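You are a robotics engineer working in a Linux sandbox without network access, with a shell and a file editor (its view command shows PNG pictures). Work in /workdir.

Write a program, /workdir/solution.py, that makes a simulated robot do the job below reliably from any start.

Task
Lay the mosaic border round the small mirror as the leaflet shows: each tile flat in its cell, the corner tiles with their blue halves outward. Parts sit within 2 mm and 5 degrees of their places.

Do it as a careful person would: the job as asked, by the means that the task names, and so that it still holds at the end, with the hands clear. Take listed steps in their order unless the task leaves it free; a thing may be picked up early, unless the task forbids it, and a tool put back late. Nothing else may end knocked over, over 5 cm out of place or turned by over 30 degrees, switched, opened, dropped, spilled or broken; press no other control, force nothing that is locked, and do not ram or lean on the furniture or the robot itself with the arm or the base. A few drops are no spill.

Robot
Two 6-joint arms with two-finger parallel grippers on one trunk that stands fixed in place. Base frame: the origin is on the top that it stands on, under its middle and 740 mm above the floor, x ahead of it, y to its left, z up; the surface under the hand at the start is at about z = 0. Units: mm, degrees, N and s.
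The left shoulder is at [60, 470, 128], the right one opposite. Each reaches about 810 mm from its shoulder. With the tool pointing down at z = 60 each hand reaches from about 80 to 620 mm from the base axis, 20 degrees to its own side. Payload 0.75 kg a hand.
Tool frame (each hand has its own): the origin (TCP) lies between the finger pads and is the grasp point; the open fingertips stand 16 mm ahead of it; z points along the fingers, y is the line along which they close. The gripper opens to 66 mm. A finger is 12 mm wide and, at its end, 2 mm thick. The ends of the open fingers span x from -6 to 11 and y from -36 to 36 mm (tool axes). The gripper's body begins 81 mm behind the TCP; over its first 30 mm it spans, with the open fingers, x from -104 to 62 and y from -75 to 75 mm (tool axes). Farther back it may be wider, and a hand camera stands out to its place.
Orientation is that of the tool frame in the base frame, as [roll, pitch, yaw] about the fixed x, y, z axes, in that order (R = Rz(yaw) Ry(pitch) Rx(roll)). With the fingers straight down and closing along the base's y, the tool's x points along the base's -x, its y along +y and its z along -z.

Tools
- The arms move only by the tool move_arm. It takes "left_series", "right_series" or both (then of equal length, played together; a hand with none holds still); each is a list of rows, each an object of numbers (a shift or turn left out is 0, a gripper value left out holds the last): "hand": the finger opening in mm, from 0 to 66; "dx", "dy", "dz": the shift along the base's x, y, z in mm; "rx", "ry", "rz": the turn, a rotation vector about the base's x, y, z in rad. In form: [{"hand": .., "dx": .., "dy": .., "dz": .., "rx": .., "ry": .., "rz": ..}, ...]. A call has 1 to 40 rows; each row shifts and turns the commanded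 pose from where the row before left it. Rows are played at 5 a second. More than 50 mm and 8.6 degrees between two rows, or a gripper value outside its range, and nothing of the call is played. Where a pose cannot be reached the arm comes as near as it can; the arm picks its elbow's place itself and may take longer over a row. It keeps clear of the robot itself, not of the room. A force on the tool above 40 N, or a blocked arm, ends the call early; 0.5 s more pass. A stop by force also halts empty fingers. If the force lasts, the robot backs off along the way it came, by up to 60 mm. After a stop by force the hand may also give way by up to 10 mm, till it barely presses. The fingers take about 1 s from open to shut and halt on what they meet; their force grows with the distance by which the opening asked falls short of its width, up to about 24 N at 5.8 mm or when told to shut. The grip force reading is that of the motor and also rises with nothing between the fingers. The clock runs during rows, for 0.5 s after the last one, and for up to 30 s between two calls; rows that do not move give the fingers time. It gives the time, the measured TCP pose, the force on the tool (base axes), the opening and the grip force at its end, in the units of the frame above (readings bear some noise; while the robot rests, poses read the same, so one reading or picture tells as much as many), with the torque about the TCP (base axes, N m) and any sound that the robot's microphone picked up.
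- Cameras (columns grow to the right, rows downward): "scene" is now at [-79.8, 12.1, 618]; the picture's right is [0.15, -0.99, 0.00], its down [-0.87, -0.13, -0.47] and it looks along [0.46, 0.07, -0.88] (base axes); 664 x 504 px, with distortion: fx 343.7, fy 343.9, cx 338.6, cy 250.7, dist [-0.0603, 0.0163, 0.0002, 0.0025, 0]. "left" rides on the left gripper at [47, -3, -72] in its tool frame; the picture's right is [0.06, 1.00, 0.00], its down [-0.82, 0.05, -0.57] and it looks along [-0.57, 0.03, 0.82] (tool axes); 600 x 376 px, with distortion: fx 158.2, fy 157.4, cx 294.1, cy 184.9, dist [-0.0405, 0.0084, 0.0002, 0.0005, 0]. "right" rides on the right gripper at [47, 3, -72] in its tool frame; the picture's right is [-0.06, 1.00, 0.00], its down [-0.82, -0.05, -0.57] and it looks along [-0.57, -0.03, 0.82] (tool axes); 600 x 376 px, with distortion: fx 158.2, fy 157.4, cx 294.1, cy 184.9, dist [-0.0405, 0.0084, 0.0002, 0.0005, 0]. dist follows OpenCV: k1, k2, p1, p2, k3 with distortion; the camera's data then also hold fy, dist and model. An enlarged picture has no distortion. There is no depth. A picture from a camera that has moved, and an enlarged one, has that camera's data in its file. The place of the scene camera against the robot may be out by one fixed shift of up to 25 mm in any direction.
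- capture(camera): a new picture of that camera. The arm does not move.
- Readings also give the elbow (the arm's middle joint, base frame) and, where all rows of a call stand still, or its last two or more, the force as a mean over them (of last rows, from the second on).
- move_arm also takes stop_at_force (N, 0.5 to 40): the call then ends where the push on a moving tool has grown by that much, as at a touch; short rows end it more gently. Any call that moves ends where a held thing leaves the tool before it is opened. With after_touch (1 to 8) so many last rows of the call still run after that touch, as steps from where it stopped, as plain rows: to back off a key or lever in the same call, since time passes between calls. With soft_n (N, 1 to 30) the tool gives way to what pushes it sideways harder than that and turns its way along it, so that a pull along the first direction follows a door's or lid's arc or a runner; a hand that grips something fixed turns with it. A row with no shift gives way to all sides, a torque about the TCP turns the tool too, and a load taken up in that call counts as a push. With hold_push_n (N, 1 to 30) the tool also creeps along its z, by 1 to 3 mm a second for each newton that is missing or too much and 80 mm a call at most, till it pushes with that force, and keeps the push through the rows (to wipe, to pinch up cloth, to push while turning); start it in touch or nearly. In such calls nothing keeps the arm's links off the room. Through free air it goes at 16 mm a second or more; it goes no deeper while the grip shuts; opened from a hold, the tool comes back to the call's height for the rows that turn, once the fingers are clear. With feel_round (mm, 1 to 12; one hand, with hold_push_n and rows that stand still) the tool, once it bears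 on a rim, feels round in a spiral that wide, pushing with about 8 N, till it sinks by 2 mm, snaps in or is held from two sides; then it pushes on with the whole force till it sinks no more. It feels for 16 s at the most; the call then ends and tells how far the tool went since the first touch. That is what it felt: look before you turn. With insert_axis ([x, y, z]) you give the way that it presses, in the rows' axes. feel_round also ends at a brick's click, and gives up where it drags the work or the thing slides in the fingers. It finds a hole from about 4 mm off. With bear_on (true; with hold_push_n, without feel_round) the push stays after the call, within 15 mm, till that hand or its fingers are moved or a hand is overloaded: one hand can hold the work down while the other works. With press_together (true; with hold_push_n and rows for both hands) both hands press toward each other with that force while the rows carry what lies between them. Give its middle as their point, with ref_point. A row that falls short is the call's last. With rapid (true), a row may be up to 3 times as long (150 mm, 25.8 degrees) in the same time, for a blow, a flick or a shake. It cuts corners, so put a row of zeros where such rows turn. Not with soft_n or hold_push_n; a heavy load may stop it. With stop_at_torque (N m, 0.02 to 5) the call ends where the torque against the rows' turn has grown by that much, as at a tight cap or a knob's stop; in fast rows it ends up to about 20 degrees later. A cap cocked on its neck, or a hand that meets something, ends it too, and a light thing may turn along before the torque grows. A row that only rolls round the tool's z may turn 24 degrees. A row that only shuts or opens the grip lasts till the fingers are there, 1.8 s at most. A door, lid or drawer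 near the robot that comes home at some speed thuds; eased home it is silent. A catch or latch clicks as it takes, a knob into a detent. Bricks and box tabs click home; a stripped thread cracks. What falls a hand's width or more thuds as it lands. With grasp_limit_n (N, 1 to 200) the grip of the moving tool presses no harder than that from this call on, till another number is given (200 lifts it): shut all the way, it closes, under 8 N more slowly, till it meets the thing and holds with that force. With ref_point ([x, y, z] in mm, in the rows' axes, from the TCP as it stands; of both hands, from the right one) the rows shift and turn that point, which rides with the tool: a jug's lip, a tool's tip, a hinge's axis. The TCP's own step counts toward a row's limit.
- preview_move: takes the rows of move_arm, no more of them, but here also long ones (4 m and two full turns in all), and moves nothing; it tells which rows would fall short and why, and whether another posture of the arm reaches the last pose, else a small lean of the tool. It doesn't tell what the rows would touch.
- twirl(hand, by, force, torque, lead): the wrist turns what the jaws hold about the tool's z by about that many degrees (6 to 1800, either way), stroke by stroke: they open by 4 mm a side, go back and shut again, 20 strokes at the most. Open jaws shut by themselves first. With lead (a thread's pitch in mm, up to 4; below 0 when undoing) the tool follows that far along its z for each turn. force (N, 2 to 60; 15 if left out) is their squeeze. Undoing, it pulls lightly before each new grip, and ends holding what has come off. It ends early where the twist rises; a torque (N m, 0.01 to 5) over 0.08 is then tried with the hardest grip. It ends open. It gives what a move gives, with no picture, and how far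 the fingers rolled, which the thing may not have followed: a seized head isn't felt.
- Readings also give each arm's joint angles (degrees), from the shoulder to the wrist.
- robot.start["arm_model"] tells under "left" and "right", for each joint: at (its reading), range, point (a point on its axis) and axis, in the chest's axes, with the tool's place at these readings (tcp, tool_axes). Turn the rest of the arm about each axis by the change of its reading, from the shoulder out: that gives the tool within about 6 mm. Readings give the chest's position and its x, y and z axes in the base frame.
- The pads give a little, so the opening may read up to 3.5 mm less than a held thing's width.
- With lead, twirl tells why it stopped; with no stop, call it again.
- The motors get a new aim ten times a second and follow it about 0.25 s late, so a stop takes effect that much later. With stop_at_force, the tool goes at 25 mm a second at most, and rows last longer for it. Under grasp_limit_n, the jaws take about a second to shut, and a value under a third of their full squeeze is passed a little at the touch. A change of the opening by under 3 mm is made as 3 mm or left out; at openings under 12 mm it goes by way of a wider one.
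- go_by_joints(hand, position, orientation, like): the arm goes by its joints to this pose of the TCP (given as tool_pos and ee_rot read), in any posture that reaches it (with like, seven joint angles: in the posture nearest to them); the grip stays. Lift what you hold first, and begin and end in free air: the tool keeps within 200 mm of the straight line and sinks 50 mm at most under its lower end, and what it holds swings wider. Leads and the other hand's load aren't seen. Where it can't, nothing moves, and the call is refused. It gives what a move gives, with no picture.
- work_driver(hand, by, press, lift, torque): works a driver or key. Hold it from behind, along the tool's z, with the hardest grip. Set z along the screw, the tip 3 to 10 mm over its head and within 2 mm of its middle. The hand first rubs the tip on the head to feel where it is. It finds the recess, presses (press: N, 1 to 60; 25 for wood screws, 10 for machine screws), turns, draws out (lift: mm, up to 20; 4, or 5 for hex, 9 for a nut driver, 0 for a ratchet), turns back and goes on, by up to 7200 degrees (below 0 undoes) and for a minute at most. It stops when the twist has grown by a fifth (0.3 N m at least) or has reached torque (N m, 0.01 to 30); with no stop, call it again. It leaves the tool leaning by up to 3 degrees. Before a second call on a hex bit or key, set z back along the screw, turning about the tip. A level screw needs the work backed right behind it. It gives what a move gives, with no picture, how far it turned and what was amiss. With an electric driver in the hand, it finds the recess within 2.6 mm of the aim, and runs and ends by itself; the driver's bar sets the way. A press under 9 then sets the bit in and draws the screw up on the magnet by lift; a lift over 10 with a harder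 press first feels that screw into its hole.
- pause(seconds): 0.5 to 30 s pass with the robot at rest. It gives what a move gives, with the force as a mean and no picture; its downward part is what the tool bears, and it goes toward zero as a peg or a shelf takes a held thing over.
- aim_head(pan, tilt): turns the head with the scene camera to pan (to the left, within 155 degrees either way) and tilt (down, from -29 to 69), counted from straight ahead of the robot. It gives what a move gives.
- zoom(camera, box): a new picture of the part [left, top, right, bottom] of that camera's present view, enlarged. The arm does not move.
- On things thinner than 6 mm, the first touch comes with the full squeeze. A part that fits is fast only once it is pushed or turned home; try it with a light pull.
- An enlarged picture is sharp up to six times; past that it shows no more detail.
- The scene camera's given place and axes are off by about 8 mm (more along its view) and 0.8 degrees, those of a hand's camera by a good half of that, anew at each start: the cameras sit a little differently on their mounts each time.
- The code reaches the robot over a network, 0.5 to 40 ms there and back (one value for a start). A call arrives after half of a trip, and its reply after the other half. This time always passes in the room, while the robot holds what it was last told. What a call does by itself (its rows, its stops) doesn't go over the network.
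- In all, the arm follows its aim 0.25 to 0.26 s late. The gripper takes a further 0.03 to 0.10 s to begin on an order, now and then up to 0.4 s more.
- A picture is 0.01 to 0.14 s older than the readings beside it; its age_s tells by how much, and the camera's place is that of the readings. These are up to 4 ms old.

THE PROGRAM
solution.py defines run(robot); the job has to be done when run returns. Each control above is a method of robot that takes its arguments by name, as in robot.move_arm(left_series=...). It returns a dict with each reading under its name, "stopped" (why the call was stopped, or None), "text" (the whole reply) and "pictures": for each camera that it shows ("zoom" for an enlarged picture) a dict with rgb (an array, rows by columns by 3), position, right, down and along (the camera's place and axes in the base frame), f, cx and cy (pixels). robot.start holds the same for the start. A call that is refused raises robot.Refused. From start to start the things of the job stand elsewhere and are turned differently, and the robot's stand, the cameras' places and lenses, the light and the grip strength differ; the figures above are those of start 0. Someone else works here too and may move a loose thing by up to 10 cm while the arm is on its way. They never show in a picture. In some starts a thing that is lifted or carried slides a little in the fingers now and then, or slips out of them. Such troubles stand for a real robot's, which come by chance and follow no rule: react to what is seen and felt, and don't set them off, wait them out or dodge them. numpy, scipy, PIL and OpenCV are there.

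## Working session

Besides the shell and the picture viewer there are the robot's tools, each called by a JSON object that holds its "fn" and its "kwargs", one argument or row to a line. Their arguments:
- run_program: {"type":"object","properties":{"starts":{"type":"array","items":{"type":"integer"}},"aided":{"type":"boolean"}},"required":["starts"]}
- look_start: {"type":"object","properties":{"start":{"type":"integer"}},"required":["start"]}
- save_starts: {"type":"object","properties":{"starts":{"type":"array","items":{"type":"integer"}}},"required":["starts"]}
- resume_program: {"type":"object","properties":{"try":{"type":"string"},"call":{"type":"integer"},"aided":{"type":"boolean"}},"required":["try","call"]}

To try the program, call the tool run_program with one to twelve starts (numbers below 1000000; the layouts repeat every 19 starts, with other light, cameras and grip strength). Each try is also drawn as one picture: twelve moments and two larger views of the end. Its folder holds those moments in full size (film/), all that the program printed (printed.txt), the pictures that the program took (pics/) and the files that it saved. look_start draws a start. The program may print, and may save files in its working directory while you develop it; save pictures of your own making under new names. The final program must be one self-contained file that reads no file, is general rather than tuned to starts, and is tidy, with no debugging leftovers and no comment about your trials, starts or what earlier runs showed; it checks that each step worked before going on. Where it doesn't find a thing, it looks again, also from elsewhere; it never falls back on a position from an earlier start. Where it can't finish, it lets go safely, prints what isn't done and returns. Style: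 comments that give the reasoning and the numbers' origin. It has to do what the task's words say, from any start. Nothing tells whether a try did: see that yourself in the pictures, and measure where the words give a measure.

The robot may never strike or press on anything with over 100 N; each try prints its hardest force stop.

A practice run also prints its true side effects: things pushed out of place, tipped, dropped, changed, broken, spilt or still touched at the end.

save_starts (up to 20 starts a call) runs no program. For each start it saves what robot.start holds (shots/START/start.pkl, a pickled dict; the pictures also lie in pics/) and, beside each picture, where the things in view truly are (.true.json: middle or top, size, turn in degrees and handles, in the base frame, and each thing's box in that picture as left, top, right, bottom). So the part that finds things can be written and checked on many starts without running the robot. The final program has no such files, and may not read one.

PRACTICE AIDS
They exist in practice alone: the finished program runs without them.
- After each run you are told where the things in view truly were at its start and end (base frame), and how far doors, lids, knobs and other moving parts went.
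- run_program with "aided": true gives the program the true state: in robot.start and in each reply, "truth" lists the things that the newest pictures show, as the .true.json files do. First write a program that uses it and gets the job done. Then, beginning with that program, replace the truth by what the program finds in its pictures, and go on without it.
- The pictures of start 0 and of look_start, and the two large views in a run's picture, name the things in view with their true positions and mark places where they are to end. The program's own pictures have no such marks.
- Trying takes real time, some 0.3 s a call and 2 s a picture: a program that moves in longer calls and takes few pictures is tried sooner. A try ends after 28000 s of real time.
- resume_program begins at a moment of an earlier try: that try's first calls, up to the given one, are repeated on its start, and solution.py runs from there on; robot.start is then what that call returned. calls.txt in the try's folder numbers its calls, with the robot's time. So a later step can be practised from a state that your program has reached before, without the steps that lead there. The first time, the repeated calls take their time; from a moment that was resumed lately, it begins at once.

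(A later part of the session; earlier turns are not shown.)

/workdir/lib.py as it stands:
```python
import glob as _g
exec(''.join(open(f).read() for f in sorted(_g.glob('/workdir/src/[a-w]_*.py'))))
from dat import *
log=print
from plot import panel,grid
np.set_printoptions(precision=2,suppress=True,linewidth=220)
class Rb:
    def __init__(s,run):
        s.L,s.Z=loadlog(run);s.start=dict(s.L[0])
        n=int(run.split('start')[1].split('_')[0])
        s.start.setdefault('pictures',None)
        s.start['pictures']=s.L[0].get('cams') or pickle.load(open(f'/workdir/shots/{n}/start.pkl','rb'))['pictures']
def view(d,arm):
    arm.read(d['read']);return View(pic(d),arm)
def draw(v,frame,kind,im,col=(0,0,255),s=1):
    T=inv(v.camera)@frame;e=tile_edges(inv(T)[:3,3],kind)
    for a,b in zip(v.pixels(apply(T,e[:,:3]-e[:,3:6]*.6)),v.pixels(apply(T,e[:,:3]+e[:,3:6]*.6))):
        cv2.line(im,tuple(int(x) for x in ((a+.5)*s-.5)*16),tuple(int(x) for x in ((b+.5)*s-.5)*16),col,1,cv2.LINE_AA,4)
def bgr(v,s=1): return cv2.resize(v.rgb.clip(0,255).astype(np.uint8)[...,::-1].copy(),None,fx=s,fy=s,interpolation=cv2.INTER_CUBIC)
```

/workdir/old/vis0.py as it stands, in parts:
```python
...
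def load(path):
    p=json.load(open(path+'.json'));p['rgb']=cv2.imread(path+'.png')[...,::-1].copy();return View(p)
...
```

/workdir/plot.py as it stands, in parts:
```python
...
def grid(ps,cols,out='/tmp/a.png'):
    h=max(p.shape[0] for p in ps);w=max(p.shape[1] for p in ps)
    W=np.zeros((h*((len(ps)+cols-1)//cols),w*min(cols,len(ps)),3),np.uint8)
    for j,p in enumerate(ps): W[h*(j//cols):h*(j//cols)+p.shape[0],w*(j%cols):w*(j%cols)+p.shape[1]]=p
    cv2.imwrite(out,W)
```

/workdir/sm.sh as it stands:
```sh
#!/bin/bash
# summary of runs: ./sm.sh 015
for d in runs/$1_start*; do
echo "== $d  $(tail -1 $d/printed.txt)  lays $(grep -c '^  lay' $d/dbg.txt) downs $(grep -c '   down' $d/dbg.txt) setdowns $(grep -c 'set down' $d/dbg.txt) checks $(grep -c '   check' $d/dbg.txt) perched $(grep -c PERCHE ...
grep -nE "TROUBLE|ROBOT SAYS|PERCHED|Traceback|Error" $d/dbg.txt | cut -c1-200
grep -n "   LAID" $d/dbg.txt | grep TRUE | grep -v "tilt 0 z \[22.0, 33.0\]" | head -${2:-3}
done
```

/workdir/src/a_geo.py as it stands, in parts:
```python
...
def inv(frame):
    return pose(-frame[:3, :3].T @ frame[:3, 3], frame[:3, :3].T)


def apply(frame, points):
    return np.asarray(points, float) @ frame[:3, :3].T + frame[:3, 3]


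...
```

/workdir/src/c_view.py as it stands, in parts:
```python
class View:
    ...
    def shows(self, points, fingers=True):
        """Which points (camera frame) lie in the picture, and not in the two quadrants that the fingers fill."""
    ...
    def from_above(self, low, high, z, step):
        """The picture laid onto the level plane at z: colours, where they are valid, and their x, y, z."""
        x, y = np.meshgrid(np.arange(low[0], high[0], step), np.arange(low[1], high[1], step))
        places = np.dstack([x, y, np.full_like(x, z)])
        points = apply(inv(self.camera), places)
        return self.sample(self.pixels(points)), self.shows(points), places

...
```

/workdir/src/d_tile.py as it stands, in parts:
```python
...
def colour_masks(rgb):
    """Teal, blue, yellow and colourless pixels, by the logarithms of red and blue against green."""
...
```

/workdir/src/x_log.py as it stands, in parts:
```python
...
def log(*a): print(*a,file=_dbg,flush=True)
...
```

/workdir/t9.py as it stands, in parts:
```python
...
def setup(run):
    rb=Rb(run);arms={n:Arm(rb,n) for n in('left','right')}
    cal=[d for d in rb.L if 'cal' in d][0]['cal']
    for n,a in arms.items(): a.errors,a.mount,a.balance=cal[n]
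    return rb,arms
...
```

{"fn": "run_program", "kwargs": {
  "starts": [18,8,9,11,13,14],
  "aided": true
}}

```text
start 18: the program ran to its end; ended at 1098 s after 963 calls; force stops 0; side effects: none; picture: runs/018_start18/film.png
truly, at the start (base frame, mm): small mirror board middle [197.0, 24.0, 16.0], turned -170.0 degrees; two-colour corner tile middle [248.0, 262.0, 16.0], turned 173.0 degrees; two-colour corner tile middle [382.0, -215.0, 16.0], turned -110.0 degrees; two-colour corner tile middle [427.0, -99.0, 16.0], turned 118.0 degrees; two-colour corner tile middle [361.0, 340.0, 12.0], turned 2.0 degrees; teal mosaic tile middle [414.0, 210.0, 16.0], turned 106.0 degrees; yellow mosaic tile middle [208.0, 318.0, 12.0], turned 95.0 degrees; blue mosaic tile middle [405.0, -147.0, 16.0], turned 172.0 degrees; teal mosaic tile middle [439.0, -242.0, 16.0], turned -1.0 degrees; yellow mosaic tile middle [378.0, 83.0, 16.0], turned -151.0 degrees; blue mosaic tile middle [241.0, 204.0, 16.0], turned 57.0 degrees; white mosaic tile middle [432.0, 49.0, 16.0], turned -115.0 degrees; teal mosaic tile middle [291.0, -220.0, 16.0], turned 136.0 degrees; yellow mosaic tile middle [283.0, -123.0, 16.0], turned 149.0 degrees; blue mosaic tile middle [428.0, -27.0, 16.0], turned 97.0 degrees; teal mosaic tile middle [335.0, 163.0, 16.0], turned -99.0 degrees
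truly, at the end (base frame, mm): small mirror board middle [197.0, 24.0, 16.0], turned -170.0 degrees; two-colour corner tile middle [262.0, 100.0, 31.0], turned -170.0 degrees; two-colour corner tile middle [283.0, -23.0, 33.0], turned 100.0 degrees; two-colour corner tile middle [109.0, 71.0, 19.0], turned -80.0 degrees; two-colour corner tile middle [131.0, -50.0, 21.0], turned 11.0 degrees; teal mosaic tile middle [230.0, 94.0, 29.0], turned -80.0 degrees; yellow mosaic tile middle [125.0, -20.0, 21.0], turned 100.0 degrees; blue mosaic tile middle [272.0, 38.0, 32.0], turned -170.0 degrees; teal mosaic tile middle [161.0, -45.0, 23.0], turned -170.0 degrees; yellow mosaic tile middle [191.0, -39.0, 26.0], turned 11.0 degrees; blue mosaic tile middle [121.0, 11.0, 20.0], turned -169.0 degrees; white mosaic tile middle [277.0, 8.0, 32.0], turned -80.0 degrees; teal mosaic tile middle [139.0, 76.0, 22.0], turned 10.0 degrees; yellow mosaic tile middle [200.0, 88.0, 26.0], turned 10.0 degrees; blue mosaic tile middle [222.0, -34.0, 28.0], turned -170.0 degrees; teal mosaic tile middle [252.0, -28.0, 30.0], turned -170.0 degrees
The border is laid.

start 8: the program ran to its end; ended at 974 s after 847 calls; force stops 0; side effects: none; picture: runs/018_start8/film.png
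truly, at the start (base frame, mm): small mirror board middle [261.0, -5.0, 17.0], turned -179.0 degrees; two-colour corner tile middle [223.0, 287.0, 16.0], turned -90.0 degrees; two-colour corner tile middle [405.0, -213.0, 16.0], turned -91.0 degrees; two-colour corner tile middle [418.0, -49.0, 16.0], turned 123.0 degrees; two-colour corner tile middle [434.0, 319.0, 16.0], turned 113.0 degrees; teal mosaic tile middle [432.0, 228.0, 16.0], turned -15.0 degrees; yellow mosaic tile middle [285.0, 283.0, 16.0], turned 113.0 degrees; blue mosaic tile middle [324.0, -215.0, 16.0], turned 66.0 degrees; teal mosaic tile middle [276.0, -203.0, 16.0], turned -97.0 degrees; yellow mosaic tile middle [228.0, 126.0, 16.0], turned -85.0 degrees; blue mosaic tile middle [227.0, 229.0, 16.0], turned 114.0 degrees; white mosaic tile middle [429.0, 156.0, 16.0], turned -177.0 degrees; teal mosaic tile middle [206.0, -180.0, 11.0], turned -180.0 degrees; yellow mosaic tile middle [280.0, -139.0, 16.0], turned 75.0 degrees; blue mosaic tile middle [362.0, 211.0, 16.0], turned -169.0 degrees; teal mosaic tile middle [358.0, 135.0, 16.0], turned 61.0 degrees
truly, at the end (base frame, mm): small mirror board middle [261.0, -6.0, 17.0], turned -179.0 degrees; two-colour corner tile middle [336.0, 59.0, 28.0], turned -179.0 degrees; two-colour corner tile middle [339.0, -65.0, 28.0], turned 91.0 degrees; two-colour corner tile middle [182.0, 55.0, 28.0], turned -89.0 degrees; two-colour corner tile middle [185.0, -69.0, 28.0], turned 1.0 degrees; teal mosaic tile middle [214.0, 56.0, 28.0], turned -89.0 degrees; yellow mosaic tile middle [184.0, -38.0, 28.0], turned -179.0 degrees; blue mosaic tile middle [244.0, 55.0, 28.0], turned 91.0 degrees; teal mosaic tile middle [309.0, -66.0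, 28.0], turned 1.0 degrees; yellow mosaic tile middle [338.0, 27.0, 28.0], turned -178.0 degrees; blue mosaic tile middle [183.0, -7.0, 28.0], turned -179.0 degrees; white mosaic tile middle [339.0, -34.0, 28.0], turned 1.0 degrees; teal mosaic tile middle [216.0, -69.0, 28.0], turned 1.0 degrees; yellow mosaic tile middle [247.0, -68.0, 28.0], turned 91.0 degrees; blue mosaic tile middle [339.0, -4.0, 28.0], turned 92.0 degrees; teal mosaic tile middle [306.0, 57.0, 28.0], turned 1.0 degrees
The border is laid.

start 9: the program ran to its end; ended at 997 s after 884 calls; force stops 0; side effects: none; picture: runs/018_start9/film.png
truly, at the start (base frame, mm): small mirror board middle [301.0, 4.0, 17.0], turned 2.0 degrees; two-colour corner tile middle [438.0, 339.0, 13.0], turned -67.0 degrees; two-colour corner tile middle [402.0, -125.0, 16.0], turned 62.0 degrees; two-colour corner tile middle [335.0, -213.0, 16.0], turned -81.0 degrees; two-colour corner tile middle [466.0, 261.0, 11.0], turned -164.0 degrees; teal mosaic tile middle [413.0, 230.0, 16.0], turned -99.0 degrees; yellow mosaic tile middle [240.0, 218.0, 16.0], turned -102.0 degrees; blue mosaic tile middle [445.0, -32.0, 16.0], turned 31.0 degrees; teal mosaic tile middle [198.0, -211.0, 11.0], turned 32.0 degrees; yellow mosaic tile middle [264.0, 143.0, 16.0], turned -109.0 degrees; blue mosaic tile middle [264.0, 298.0, 16.0], turned 101.0 degrees; white mosaic tile middle [399.0, 181.0, 16.0], turned 38.0 degrees; teal mosaic tile middle [285.0, -299.0, 16.0], turned 74.0 degrees; yellow mosaic tile middle [165.0, -25.0, 6.0], turned -6.0 degrees; blue mosaic tile middle [400.0, 126.0, 16.0], turned -17.0 degrees; teal mosaic tile middle [318.0, 137.0, 16.0], turned -9.0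 degrees
truly, at the end (base frame, mm): small mirror board middle [301.0, 4.0, 17.0], turned 2.0 degrees; two-colour corner tile middle [377.0, 68.0, 28.0], turned -178.0 degrees; two-colour corner tile middle [226.0, -61.0, 28.0], turned 2.0 degrees; two-colour corner tile middle [380.0, -56.0, 28.0], turned 92.0 degrees; two-colour corner tile middle [221.0, 64.0, 28.0], turned -88.0 degrees; teal mosaic tile middle [252.0, 65.0, 28.0], turned -178.0 degrees; yellow mosaic tile middle [314.0, 67.0, 28.0], turned 2.0 degrees; blue mosaic tile middle [318.0, -58.0, 28.0], turned 2.0 degrees; teal mosaic tile middle [256.0, -60.0, 28.0], turned 91.0 degrees; yellow mosaic tile middle [377.0, 37.0, 28.0], turned 92.0 degrees; blue mosaic tile middle [379.0, 6.0, 28.0], turned -88.0 degrees; white mosaic tile middle [379.0, -24.0, 28.0], turned 2.0 degrees; teal mosaic tile middle [349.0, -56.0, 28.0], turned 2.0 degrees; yellow mosaic tile middle [288.0, -59.0, 28.0], turned -178.0 degrees; blue mosaic tile middle [284.0, 66.0, 28.0], turned -88.0 degrees; teal mosaic tile middle [345.0, 68.0, 28.0], turned 92.0 degrees
The border is laid.

start 11: the program ran to its end; ended at 958 s after 899 calls; force stops 1, the hardest at 47 N; side effects: none; picture: runs/018_start11/film.png
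truly, at the start (base frame, mm): small mirror board middle [335.0, 58.0, 17.0], turned -90.0 degrees; two-colour corner tile middle [390.0, 371.0, 16.0], turned 73.0 degrees; two-colour corner tile middle [450.0, -5.0, 16.0], turned -78.0 degrees; two-colour corner tile middle [361.0, -147.0, 16.0], turned -86.0 degrees; two-colour corner tile middle [315.0, 382.0, 16.0], turned -64.0 degrees; teal mosaic tile middle [418.0, 272.0, 16.0], turned -11.0 degrees; yellow mosaic tile middle [444.0, 342.0, 16.0], turned 32.0 degrees; blue mosaic tile middle [405.0, -97.0, 16.0], turned 172.0 degrees; teal mosaic tile middle [329.0, -202.0, 16.0], turned -98.0 degrees; yellow mosaic tile middle [227.0, 214.0, 16.0], turned -143.0 degrees; blue mosaic tile middle [198.0, 299.0, 6.0], turned 2.0 degrees; white mosaic tile middle [405.0, 213.0, 16.0], turned 7.0 degrees; teal mosaic tile middle [443.0, -181.0, 16.0], turned 11.0 degrees; yellow mosaic tile middle [221.0, 72.0, 16.0], turned 171.0 degrees; blue mosaic tile middle [348.0, 229.0, 16.0], turned 139.0 degrees; teal mosaic tile middle [148.0, 37.0, 6.0], turned 94.0 degrees
truly, at the end (base frame, mm): small mirror board middle [335.0, 58.0, 17.0], turned -90.0 degrees; two-colour corner tile middle [273.0, -19.0, 28.0], turned 0.0 degrees; two-colour corner tile middle [273.0, 135.0, 28.0], turned -90.0 degrees; two-colour corner tile middle [397.0, -20.0, 28.0], turned 89.0 degrees; two-colour corner tile middle [397.0, 136.0, 28.0], turned -180.0 degrees; teal mosaic tile middle [273.0, 104.0, 28.0], turned -180.0 degrees; yellow mosaic tile middle [397.0, 43.0, 28.0], turned 180.0 degrees; blue mosaic tile middle [334.0, -20.0, 28.0], turned -90.0 degrees; teal mosaic tile middle [273.0, 12.0, 28.0], turned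 0.0 degrees; yellow mosaic tile middle [273.0, 73.0, 28.0], turned 0.0 degrees; blue mosaic tile middle [335.0, 135.0, 28.0], turned 180.0 degrees; white mosaic tile middle [366.0, 136.0, 28.0], turned 90.0 degrees; teal mosaic tile middle [397.0, 11.0, 28.0], turned 180.0 degrees; yellow mosaic tile middle [304.0, 136.0, 28.0], turned 0.0 degrees; blue mosaic tile middle [397.0, 73.0, 28.0], turned -89.0 degrees; teal mosaic tile middle [396.0, 105.0, 28.0], turned -180.0 degrees
The border is laid.

start 13: the program ran to its end; ended at 3441 s after 3058 calls; force stops 0; side effects: none; picture: runs/018_start13/film.png
truly, at the start (base frame, mm): small mirror board middle [285.0, 58.0, 17.0], turned -90.0 degrees; two-colour corner tile middle [159.0, 306.0, 13.0], turned -23.0 degrees; two-colour corner tile middle [355.0, -163.0, 16.0], turned -91.0 degrees; two-colour corner tile middle [343.0, -97.0, 16.0], turned -111.0 degrees; two-colour corner tile middle [193.0, 389.0, 12.0], turned -94.0 degrees; teal mosaic tile middle [260.0, 232.0, 16.0], turned -66.0 degrees; blue mosaic tile middle [393.0, -108.0, 16.0], turned 113.0 degrees; teal mosaic tile middle [371.0, -233.0, 16.0], turned 90.0 degrees; yellow mosaic tile middle [124.0, 155.0, 6.0], turned -19.0 degrees; blue mosaic tile middle [331.0, 302.0, 16.0], turned -83.0 degrees; white mosaic tile middle [345.0, 223.0, 16.0], turned -41.0 degrees; teal mosaic tile middle [204.0, -255.0, 16.0], turned 75.0 degrees; blue mosaic tile middle [285.0, 279.0, 16.0], turned -86.0 degrees; teal mosaic tile middle [133.0, 217.0, 6.0], turned -100.0 degrees; yellow mosaic tile middle [212.0, -74.0, 16.0], turned 59.0 degrees; blue mosaic tile middle [201.0, -198.0, 16.0], turned -176.0 degrees
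truly, at the end (base frame, mm): small mirror board middle [285.0, 58.0, 17.0], turned -90.0 degrees; two-colour corner tile middle [347.0, 135.0, 28.0], turned 180.0 degrees; two-colour corner tile middle [347.0, -19.0, 28.0], turned 90.0 degrees; two-colour corner tile middle [223.0, -20.0, 28.0], turned 0.0 degrees; two-colour corner tile middle [223.0, 136.0, 28.0], turned -90.0 degrees; teal mosaic tile middle [223.0, 12.0, 28.0], turned 0.0 degrees; yellow mosaic tile middle [315.0, -19.0, 28.0], turned -90.0 degrees; blue mosaic tile middle [393.0, -108.0, 16.0], turned 113.0 degrees; teal mosaic tile middle [223.0, 104.0, 28.0], turned 90.0 degrees; yellow mosaic tile middle [124.0, 155.0, 6.0], turned -19.0 degrees; blue mosaic tile middle [331.0, 302.0, 16.0], turned -83.0 degrees; white mosaic tile middle [345.0, 223.0, 16.0], turned -41.0 degrees; teal mosaic tile middle [347.0, 104.0, 28.0], turned 0.0 degrees; yellow mosaic tile middle [347.0, 43.0, 28.0], turned 0.0 degrees; blue mosaic tile middle [285.0, 279.0, 16.0], turned -86.0 degrees; teal mosaic tile middle [347.0, 12.0, 28.0], turned -90.0 degrees
Stopped: no headway
Tiles not laid: 1 yellow, 4 blue, 2 white

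start 14: the program ran to its end; ended at 1069 s after 957 calls; force stops 0; side effects: none; picture: runs/018_start14/film.png
truly, at the start (base frame, mm): small mirror board middle [255.0, 27.0, 17.0], turned -179.0 degrees; two-colour corner tile middle [267.0, 249.0, 16.0], turned -114.0 degrees; two-colour corner tile middle [408.0, -86.0, 16.0], turned 141.0 degrees; two-colour corner tile middle [335.0, -213.0, 16.0], turned -81.0 degrees; two-colour corner tile middle [228.0, 340.0, 13.0], turned 59.0 degrees; teal mosaic tile middle [394.0, 93.0, 16.0], turned 155.0 degrees; yellow mosaic tile middle [453.0, 264.0, 16.0], turned -49.0 degrees; blue mosaic tile middle [439.0, -155.0, 16.0], turned -107.0 degrees; teal mosaic tile middle [280.0, -231.0, 16.0], turned -175.0 degrees; blue mosaic tile middle [321.0, 331.0, 16.0], turned 139.0 degrees; white mosaic tile middle [443.0, 35.0, 16.0], turned -100.0 degrees; teal mosaic tile middle [428.0, -309.0, 16.0], turned 159.0 degrees; yellow mosaic tile middle [315.0, -132.0, 16.0], turned 151.0 degrees; blue mosaic tile middle [326.0, 218.0, 16.0], turned 8.0 degrees; teal mosaic tile middle [285.0, 152.0, 16.0], turned 124.0 degrees; blue mosaic tile middle [232.0, -199.0, 16.0], turned -129.0 degrees
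truly, at the end (base frame, mm): small mirror board middle [255.0, 27.0, 17.0], turned -179.0 degrees; two-colour corner tile middle [330.0, 91.0, 28.0], turned -178.0 degrees; two-colour corner tile middle [334.0, -32.0, 28.0], turned 91.0 degrees; two-colour corner tile middle [175.0, 86.0, 28.0], turned -89.0 degrees; two-colour corner tile middle [179.0, -36.0, 28.0], turned 2.0 degrees; teal mosaic tile middle [207.0, 88.0, 28.0], turned -88.0 degrees; yellow mosaic tile middle [269.0, 90.0, 28.0], turned 2.0 degrees; blue mosaic tile middle [332.0, 28.0, 28.0], turned -89.0 degrees; teal mosaic tile middle [211.0, -35.0, 28.0], turned 91.0 degrees; yellow mosaic tile middle [332.0, 60.0, 28.0], turned 1.0 degrees; blue mosaic tile middle [239.0, 89.0, 28.0], turned 1.0 degrees; white mosaic tile middle [176.0, 57.0, 28.0], turned 1.0 degrees; teal mosaic tile middle [303.0, -33.0, 28.0], turned -89.0 degrees; yellow mosaic tile middle [240.0, -36.0, 28.0], turned -179.0 degrees; blue mosaic tile middle [272.0, -35.0, 28.0], turned 91.0 degrees; teal mosaic tile middle [299.0, 91.0, 28.0], turned 91.0 degrees
The border is laid.
```

```bash
cd /workdir && ./sm.sh 018 0 | cut -c1-170 | head -70; python3 t30.py 018_start18 018_start8 018_start9 018_start11 018_start14
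```

```text
== runs/018_start11  The border is laid.  lays 18 downs 32 setdowns 1 checks 19 perched 0
108:TROUBLE the tile isn't where it was call 152
111:TROUBLE the tile isn't where it was call 155
527:ROBOT SAYS 661 stopped in row 2 (left hand): the force on the tool passed its limit at 47 N (the readings are from after the stop); the commanded pose is now the meas
528:TROUBLE stopped in row 2 (left hand): the force on the tool passed its limit at 47 N (the readings are from after the stop); the commanded pose is now the measured on
== runs/018_start13  Tiles not laid: 1 yellow, 4 blue, 2 white  lays 11 downs 12 setdowns 3 checks 11 perched 0
77:ROBOT SAYS 131 None | 2.5] / right_elbow: [106.8, -461.1, 429.9] / left joints allow a turn about the tool's z of: [0.0, -110.0] / chest position: [0.1, 0.1, 127.9] / 
78:TROUBLE the arm fell short call 132
105:TROUBLE the tile isn't where it was call 165
108:TROUBLE the tile isn't where it was call 168
112:ROBOT SAYS 172 None | 2.2] / right_elbow: [100.8, -462.1, 431.0] / left joints allow a turn about the tool's z of: [30.0, -80.0] / chest position: [0.1, 0.1, 127.9] /
113:TROUBLE the arm fell short call 173
116:TROUBLE the tile isn't where it was call 179
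119:TROUBLE the tile isn't where it was call 182
170:ROBOT SAYS 268 None | 2.1] / right_elbow: [102.9, -461.9, 430.9] / left joints allow a turn about the tool's z of: [0.0, -120.0] / chest position: [0.1, 0.1, 127.9] /
171:TROUBLE the arm fell short call 269
194:ROBOT SAYS 316 None | 2.4] / right_elbow: [102.9, -461.9, 430.9] / left joints allow a turn about the tool's z of: [20.0, -90.0] / chest position: [0.1, 0.1, 127.9] /
195:TROUBLE the arm fell short call 317
217:ROBOT SAYS 366 None | 2.4] / right_elbow: [103.9, -462.1, 430.8] / left joints allow a turn about the tool's z of: [0.0, -120.0] / chest position: [0.1, 0.1, 127.9] /
218:TROUBLE the arm fell short call 367
242:TROUBLE the tile isn't where it was call 416
265:TROUBLE the tile isn't where it was call 463
285:TROUBLE the tile isn't where it was call 507
291:ROBOT SAYS 513 None | 11.8] / right_elbow: [102.0, -462.0, 431.0] / left joints allow a turn about the tool's z of: [0.0, -80.0] / chest position: [0.1, 0.1, 127.9] /
292:TROUBLE the arm fell short call 514
313:ROBOT SAYS 561 None | .4] / right_elbow: [103.7, -461.9, 431.0] / left joints allow a turn about the tool's z of: [80.0, -260.0] / chest position: [0.1, 0.1, 127.9] /
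315:ROBOT SAYS 563 None | .4] / right_elbow: [103.7, -461.9, 431.0] / left joints allow a turn about the tool's z of: [80.0, -260.0] / chest position: [0.1, 0.1, 127.9] /
316:TROUBLE the arm fell short call 564
338:TROUBLE the tile isn't where it was call 613
361:ROBOT SAYS 660 None | 2.3] / right_elbow: [103.9, -461.9, 431.0] / left joints allow a turn about the tool's z of: [30.0, -80.0] / chest position: [0.1, 0.1, 127.9] /
362:TROUBLE the arm fell short call 661
651:TROUBLE no yellow tile is to be seen call 1058
680:TROUBLE no yellow tile is to be seen call 1183
710:TROUBLE no yellow tile is to be seen call 1308
745:TROUBLE no yellow tile is to be seen call 1433
777:TROUBLE no yellow tile is to be seen call 1558
807:TROUBLE no yellow tile is to be seen call 1683
837:TROUBLE no yellow tile is to be seen call 1808
867:TROUBLE no yellow tile is to be seen call 1933
897:TROUBLE no yellow tile is to be seen call 2058
928:TROUBLE no yellow tile is to be seen call 2183
957:TROUBLE no yellow tile is to be seen call 2308
988:TROUBLE no yellow tile is to be seen call 2433
1020:TROUBLE no yellow tile is to be seen call 2558
1050:TROUBLE no yellow tile is to be seen call 2683
1079:TROUBLE no yellow tile is to be seen call 2808
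1110:TROUBLE no yellow tile is to be seen call 2933
1143:TROUBLE no yellow tile is to be seen call 3058
== runs/018_start14  The border is laid.  lays 19 downs 27 setdowns 1 checks 25 perched 1
68:ROBOT SAYS 100 None | ] / right_elbow: [104.1, -462.0, 431.0] / left joints allow a turn about the tool's z of: [240.0, -100.0] / chest position: [-0.0, 0.0, 127.8] / 
284:TROUBLE the tile isn't where it was call 377
287:TROUBLE the tile isn't where it was call 380
355:TROUBLE the tile isn't where it was call 444
358:TROUBLE the tile isn't where it was call 447
417:TROUBLE the tile is of another kind call 545
571:   PERCHED (3, 0) TRUE blue d 2 tilt 6 z [22.0, 36.0]
== runs/018_start18  The border is laid.  lays 19 downs 24 setdowns 2 checks 22 perched 0
389:ROBOT SAYS 559 stopped in row 16 (left hand): the held thing left the tool; the commanded pose is now the measured one | 
390:TROUBLE stopped in row 16 (left hand): the held thing left the tool; the commanded pose is now the measured one call 560
630:TROUBLE the tile isn't where it was call 845
633:TROUBLE the tile isn't where it was call 848
== runs/018_start8  The border is laid.  lays 18 downs 26 setdowns 1 checks 25 perched 0
94:TROUBLE the tile isn't where it was call 140
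98:TROUBLE the tile is of another kind call 143
101:TROUBLE the tile isn't where it was call 146
== runs/018_start9  The border is laid.  lays 18 downs 28 setdowns 2 checks 22 perched 0
corner 20 perched 0 along 0.09+-0.23 across -0.03+-0.22 down z 0.12+-0.58 held z 15.4+-1.8 final x 0.19+-0.40 perched along []
teal 20 perched 0 along 0.22+-0.40 across 0.02+-0.24 down z 0.03+-0.63 held z 15.0+-1.3 final x 0.19+-0.24 perched along []
yellow 20 perched 0 along 0.34+-0.31 across 0.00+-0.23 down z 0.02+-0.86 held z 15.2+-1.0 final x 0.35+-0.33 perched along []
blue 21 perched 2 along 0.11+-0.55 across 0.20+-0.52 down z 0.29+-0.88 held z 15.2+-1.6 final x 0.22+-0.47 perched along [-0.03  1.42]
white 10 perched 0 along -0.12+-0.29 across 0.08+-0.29 down z 0.15+-0.63 held z 15.0+-0.9 final x 0.17+-0.34 perched along []
```

```bash
cd /workdir && sed -n 1,125p runs/018_start13/dbg.txt | grep -vE "   (held|board|low|lie|mark|down|check)|fits" | cut -c1-150; python3 - <<'E'
import pickle,numpy as np
np.set_printoptions(precision=1,suppress=True,linewidth=200)
L=pickle.load(open('/workdir/runs/018_start13/log.pkl','rb'))
for n in (130,131,171,172,268,512,513,560,561,563):
    d=L[n];print(n,d['tag'],d.get('hand'),np.array(d.get('left_tool_pos',0)),d.get('left_ee_rot'),'q',d.get('q'),'goal',d.get('goal'))
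E
grep -n "" runs/018_start13/calls.txt | sed -n 130,133p | cut -c1-600
```

```text
left tips 2.2460492359179605 [ 41.5    2.45 -65.69]
right tips 0.8208171341063257 [ 48.93   3.57 -71.96]
calibrated [287.89  54.67  23.57] -90.40828498209049 0.46721655959960745 [0.44 0.34 0.44 0.34 0.48 0.33 0.41 0.64 0.47 0.32 0.41 0.56]
    [ 0.06  0.46 -0.59  1.3  -1.27  1.85  0.16 -0.01] [ 41.15   2.6  -65.91]
    [ 0.94  0.53  0.15 -3.78 -0.73 -0.7  -0.13  0.07] [ 49.14   3.71 -71.99]
  loose blue [ 395. -112.] 7.0 TRUE blue d 5 tilt 0 z [10.0, 21.0]
  loose blue [ 203. -202.] 5.4 TRUE teal d 53 tilt 0 z [10.0, 21.0]
  loose blue [335. 299.] 7.0 TRUE blue d 5 tilt 0 z [10.0, 21.0]
  loose blue [289. 277.] 5.0 TRUE blue d 4 tilt 0 z [10.0, 21.0]
  loose corner [ 357. -167.] 10.0 TRUE two-colour d 4 tilt 0 z [10.0, 21.0]
  loose corner [ 345. -100.] 10.0 TRUE two-colour d 4 tilt 0 z [10.0, 21.0]
  loose corner [163. 304.] 2.7 TRUE two-colour d 4 tilt 28 z [0.0, 26.0]
  loose corner [197. 385.] 1.1 TRUE two-colour d 5 tilt 33 z [0.0, 25.0]
  loose corner [510. -81.] 0.3 TRUE blue d 120 tilt 0 z [10.0, 21.0]
  loose corner [ 478. -152.] 0.3 TRUE blue d 96 tilt 0 z [10.0, 21.0]
  loose teal [ 373. -237.] 9.0 TRUE teal d 5 tilt 0 z [10.0, 21.0]
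  loose teal [ 205. -258.] 5.0 TRUE teal d 3 tilt 0 z [10.0, 21.0]
  loose teal [263. 230.] 6.0 TRUE teal d 4 tilt 0 z [10.0, 21.0]
  loose teal [137. 215.] 1.9 TRUE teal d 5 tilt 0 z [0.0, 11.0]
  loose white [ 156. -170.] 3.0 TRUE teal d 98 tilt 0 z [10.0, 21.0]
  loose white [348. 219.] 9.7 TRUE white d 5 tilt 0 z [10.0, 21.0]
  loose white [125. 156.] 0.3 TRUE yellow d 2 tilt 0 z [0.0, 11.0]
  loose white [274. 129.] 0.2 TRUE teal d 103 tilt 0 z [10.0, 21.0]
  loose yellow [215. -77.] 8.3 TRUE yellow d 4 tilt 0 z [10.0, 21.0]
  loose yellow [ 96. -97.] 2.4 TRUE yellow d 5 tilt 0 z [0.0, 11.0]
  loose yellow [414. 376.] 1.2 TRUE blue d 112 tilt 0 z [10.0, 21.0]
corner [162.65 303.7   14.85] call 91
  plan left 1.0 True tool yaw 163 tilt 10
   tile corner [163.37 303.32  13.06] yaw 159.3 tilt 27.0 borne 0.92 sure 1.00 TRUE two-colour d 5 tilt 28 z [0.0, 26.0]
  plan left 5.0 False tool yaw -18 tilt 10
   tile corner [163.99 303.26  14.35] yaw 159.4 tilt 27.0 borne 0.94 sure 1.00 TRUE two-colour d 6 tilt 28 z [0.0, 26.0]
   again [164.39 303.24  14.28] yaw 159.6 tilt 28.2 borne 0.99
   gripped 26.6 off [ 0.21 -0.15  1.04]
  set down at [198.   201.    16.51] 4.8584344630350715
corner [197.16 204.14  16.51] call 105
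  plan left 0.1 True tool yaw -90 tilt 0
   tile corner [196.86 204.1   15.06] yaw 179.6 tilt 0.2 borne 0.97 sure 1.00 TRUE two-colour d 6 tilt 0 z [10.0, 21.0]
   again [196.99 203.75  15.01] yaw 179.7 tilt 0.3 borne 0.98
   gripped 26.6 off [-0.55 -0.11  0.23]
  lay (0, 4) 1
   LAID (0, 4) TRUE two-colour d 5 tilt 0 z [22.0, 33.0]
corner [196.64 385.01  14.85] call 129
  plan left 1.5 True tool yaw -2 tilt 10
   tile corner [198.76 386.75  13.26] yaw 86.6 tilt 34.3 borne 0.87 sure 1.00 TRUE two-colour d 6 tilt 33 z [0.0, 25.0]
  plan left 4.6 False tool yaw -93 tilt 14
ROBOT SAYS 131 None | 2.5] / right_elbow: [106.8, -461.1, 429.9] / left joints allow a turn about the tool's z of: [0.0, -110.0] / chest position: [0.
TROUBLE the arm fell short call 132
corner [ 356.93 -166.98   14.85] call 135
  plan right 0.3 True tool yaw 87 tilt 0
   tile corner [ 357.07 -166.54   13.85] yaw 88.5 tilt 0.4 borne 0.96 sure 1.00 TRUE two-colour d 4 tilt 0 z [10.0, 21.0]
   again [ 356.85 -166.78   14.11] yaw 88.4 tilt 0.0 borne 0.91
   gripped 26.6 off [-0.17 -1.11  0.46]
  lay (5, 4) 0
   LAID (5, 4) TRUE two-colour d 5 tilt 0 z [22.0, 33.0]
corner [ 345.49 -100.39   14.85] call 163
  plan right 0.1 True tool yaw 67 tilt 0
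TROUBLE the tile isn't where it was call 165
corner [ 345.49 -100.39   14.85] call 166
  plan right 0.2 True tool yaw 157 tilt 0
TROUBLE the tile isn't where it was call 168
corner [198.76 386.75  13.26] call 169
  plan left 5.6 False tool yaw 87 tilt 14
   tile corner [198.61 387.09  13.3 ] yaw 86.6 tilt 34.0 borne 0.90 sure 1.00 TRUE two-colour d 6 tilt 33 z [0.0, 25.0]
ROBOT SAYS 172 None | 2.2] / right_elbow: [100.8, -462.1, 431.0] / left joints allow a turn about the tool's z of: [30.0, -80.0] / chest position: [0.
TROUBLE the arm fell short call 173
corner [509.67 -81.38  14.85] call 176
  plan right 1.4 True tool yaw -180 tilt 10
TROUBLE the tile isn't where it was call 179
corner [ 477.95 -152.39   14.85] call 180
  plan right 0.5 True tool yaw -92 tilt 0
TROUBLE the tile isn't where it was call 182
  loose blue [ 395. -113.] 7.0 TRUE blue d 5 tilt 0 z [10.0, 21.0]
  loose blue [ 203. -202.] 5.5 TRUE teal d 53 tilt 0 z [10.0, 21.0]
  loose blue [335. 298.] 7.0 TRUE blue d 5 tilt 0 z [10.0, 21.0]
  loose blue [289. 276.] 5.0 TRUE blue d 5 tilt 0 z [10.0, 21.0]
  loose corner [ 248. -123.] 8.0 TRUE two-colour d 4 tilt 0 z [10.0, 21.0]
130 zoom left 0 None q None goal None
131 move_arm left [191.7 394.2  76. ] [-177.8, 11.2, 94.2] q [ 15.  -35.7 152.4  12.7  62.3 -76.8] goal [ 13.3 -36.7 153.4  14.5  61.5 -89. ]
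171 zoom left 0 None q None goal None
172 move_arm left [193.  397.8  77.6] [-178.6, -12.7, -96.8] q [ 11.9 -37.2 153.   14.2  62.3  88.8] goal [ 11.8 -30.  157.9  16.6  51.9  85.5]
268 move_arm left [193.2 393.4  75.9] [179.4, 12.8, 86.1] q [ 13.6 -36.5 153.   14.2  61.4 -86.9] goal [ 16.5 -28.3 155.8  13.1  53.2 -88.1]
512 zoom left 0 None q None goal None
513 move_arm left [192.2 397.1  76.1] [179.9, -11.7, -95.7] q [ 13.5 -35.9 152.5  13.2  62.6  91.7] goal [ 11.8 -29.9 157.8  16.6  51.9  85.6]
560 zoom left 0 None q None goal None
561 move_arm left [192.2 393.   75.3] [-179.5, 11.4, 77.6] q [ 15.3 -34.  151.6  12.8  62.9 -93.1] goal [ 14.7 -35.8 152.7  13.4  62.2 -87.1]
563 move_arm left [192.1 393.1  75.1] [-179.5, 11.4, 77.6] q [ 15.3 -34.  151.6  12.8  62.9 -93.1] goal [ 17.4 -30.2 157.   12.6  51.6 -86.2]
130:130 165.4 s zoom
131:131 169.2 s move_arm
132:132 170.2 s move_arm
133:133 174.3 s move_arm
```

View /workdir/runs/018_start13/film.png

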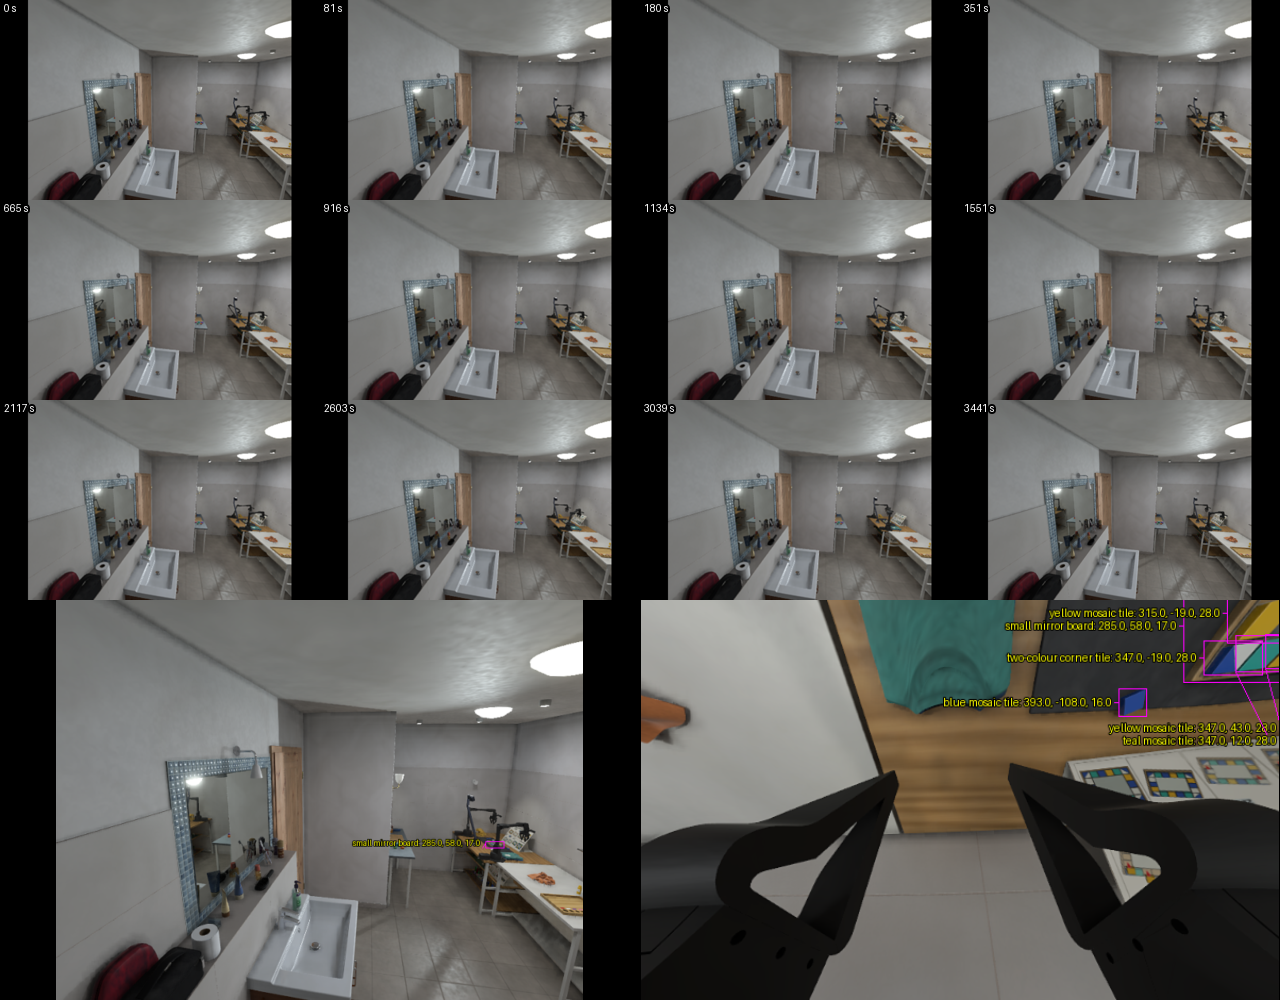

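```bash
cd /workdir; cat > t41.py <<'E'
# crops of survey views round a place: t41.py run x y z [lo]
from t9 import *
rb,arms=setup(sys.argv[1]);p=np.array([float(a) for a in sys.argv[2:5]]);lo=int(sys.argv[5]) if len(sys.argv)>5 else 0
ims=[]
for d in rb.Z:
    if d['kind'] in('survey','find') and d['n']>=lo and d.get('board') is not None and len(ims)<16:
        v=view(d,arms[d['hand']])
        if not v.shows(apply(inv(v.camera),p[None])).all(): continue
        rgb,valid,pl=v.from_above(p[:2]-60,p[:2]+60,p[2],.6)
        m=colour_masks(cv2.GaussianBlur(rgb,(0,0),1.4));im=(rgb*(.5+.5*valid[...,None])).clip(0,255).astype(np.uint8)[...,::-1].copy()
        mk=np.dstack([m['blue']|m['white'],m['teal']|m['yellow']|m['white'],m['yellow']|m['white']]).astype(np.uint8)*255
        cv2.putText(im,'%d'%d['n'],(5,20),0,.6,(255,255,255));ims.append(np.hstack([im,mk]));print(d['n'],rgb[95:105,95:105].mean((0,1)),rgb[150:160,95:105].mean((0,1)))
grid(ims,4)
E
python3 t41.py 018_start13 127 153 8 900
```

```text
983 [208.41 204.21 185.71] [156.08 126.78  92.35]
1003 [220.58 207.66 145.23] [169.49 138.95 104.09]
1009 [220.55 214.25 175.12] [165.43 132.88  93.91]
1018 [206.6  187.15  58.54] [162.58 125.53  77.54]
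1031 [220.34 215.13 202.17] [167.81 136.49  99.52]
1037 [218.74 202.07 141.21] [164.43 134.79 100.93]
1057 [211.83 204.88 164.08] [155.83 124.73  88.16]
1067 [220.64 215.22 202.47] [166.63 135.54  98.74]
1087 [220.31 214.43 150.37] [176.42 144.63 108.57]
1093 [220.67 215.34 186.  ] [175.46 141.03  99.8 ]
1102 [206.59 183.93  57.48] [160.29 124.    76.55]
1115 [220.63 215.3  208.34] [168.54 136.65  99.94]
1121 [220.28 203.61 140.74] [167.94 137.73 103.32]
1141 [220.47 214.98 173.17] [169.33 136.05  96.01]
1149 [220.6  215.39 211.25] [182.37 148.57 108.69]
1169 [219.76 202.64 141.04] [167.46 137.03 102.93]
```

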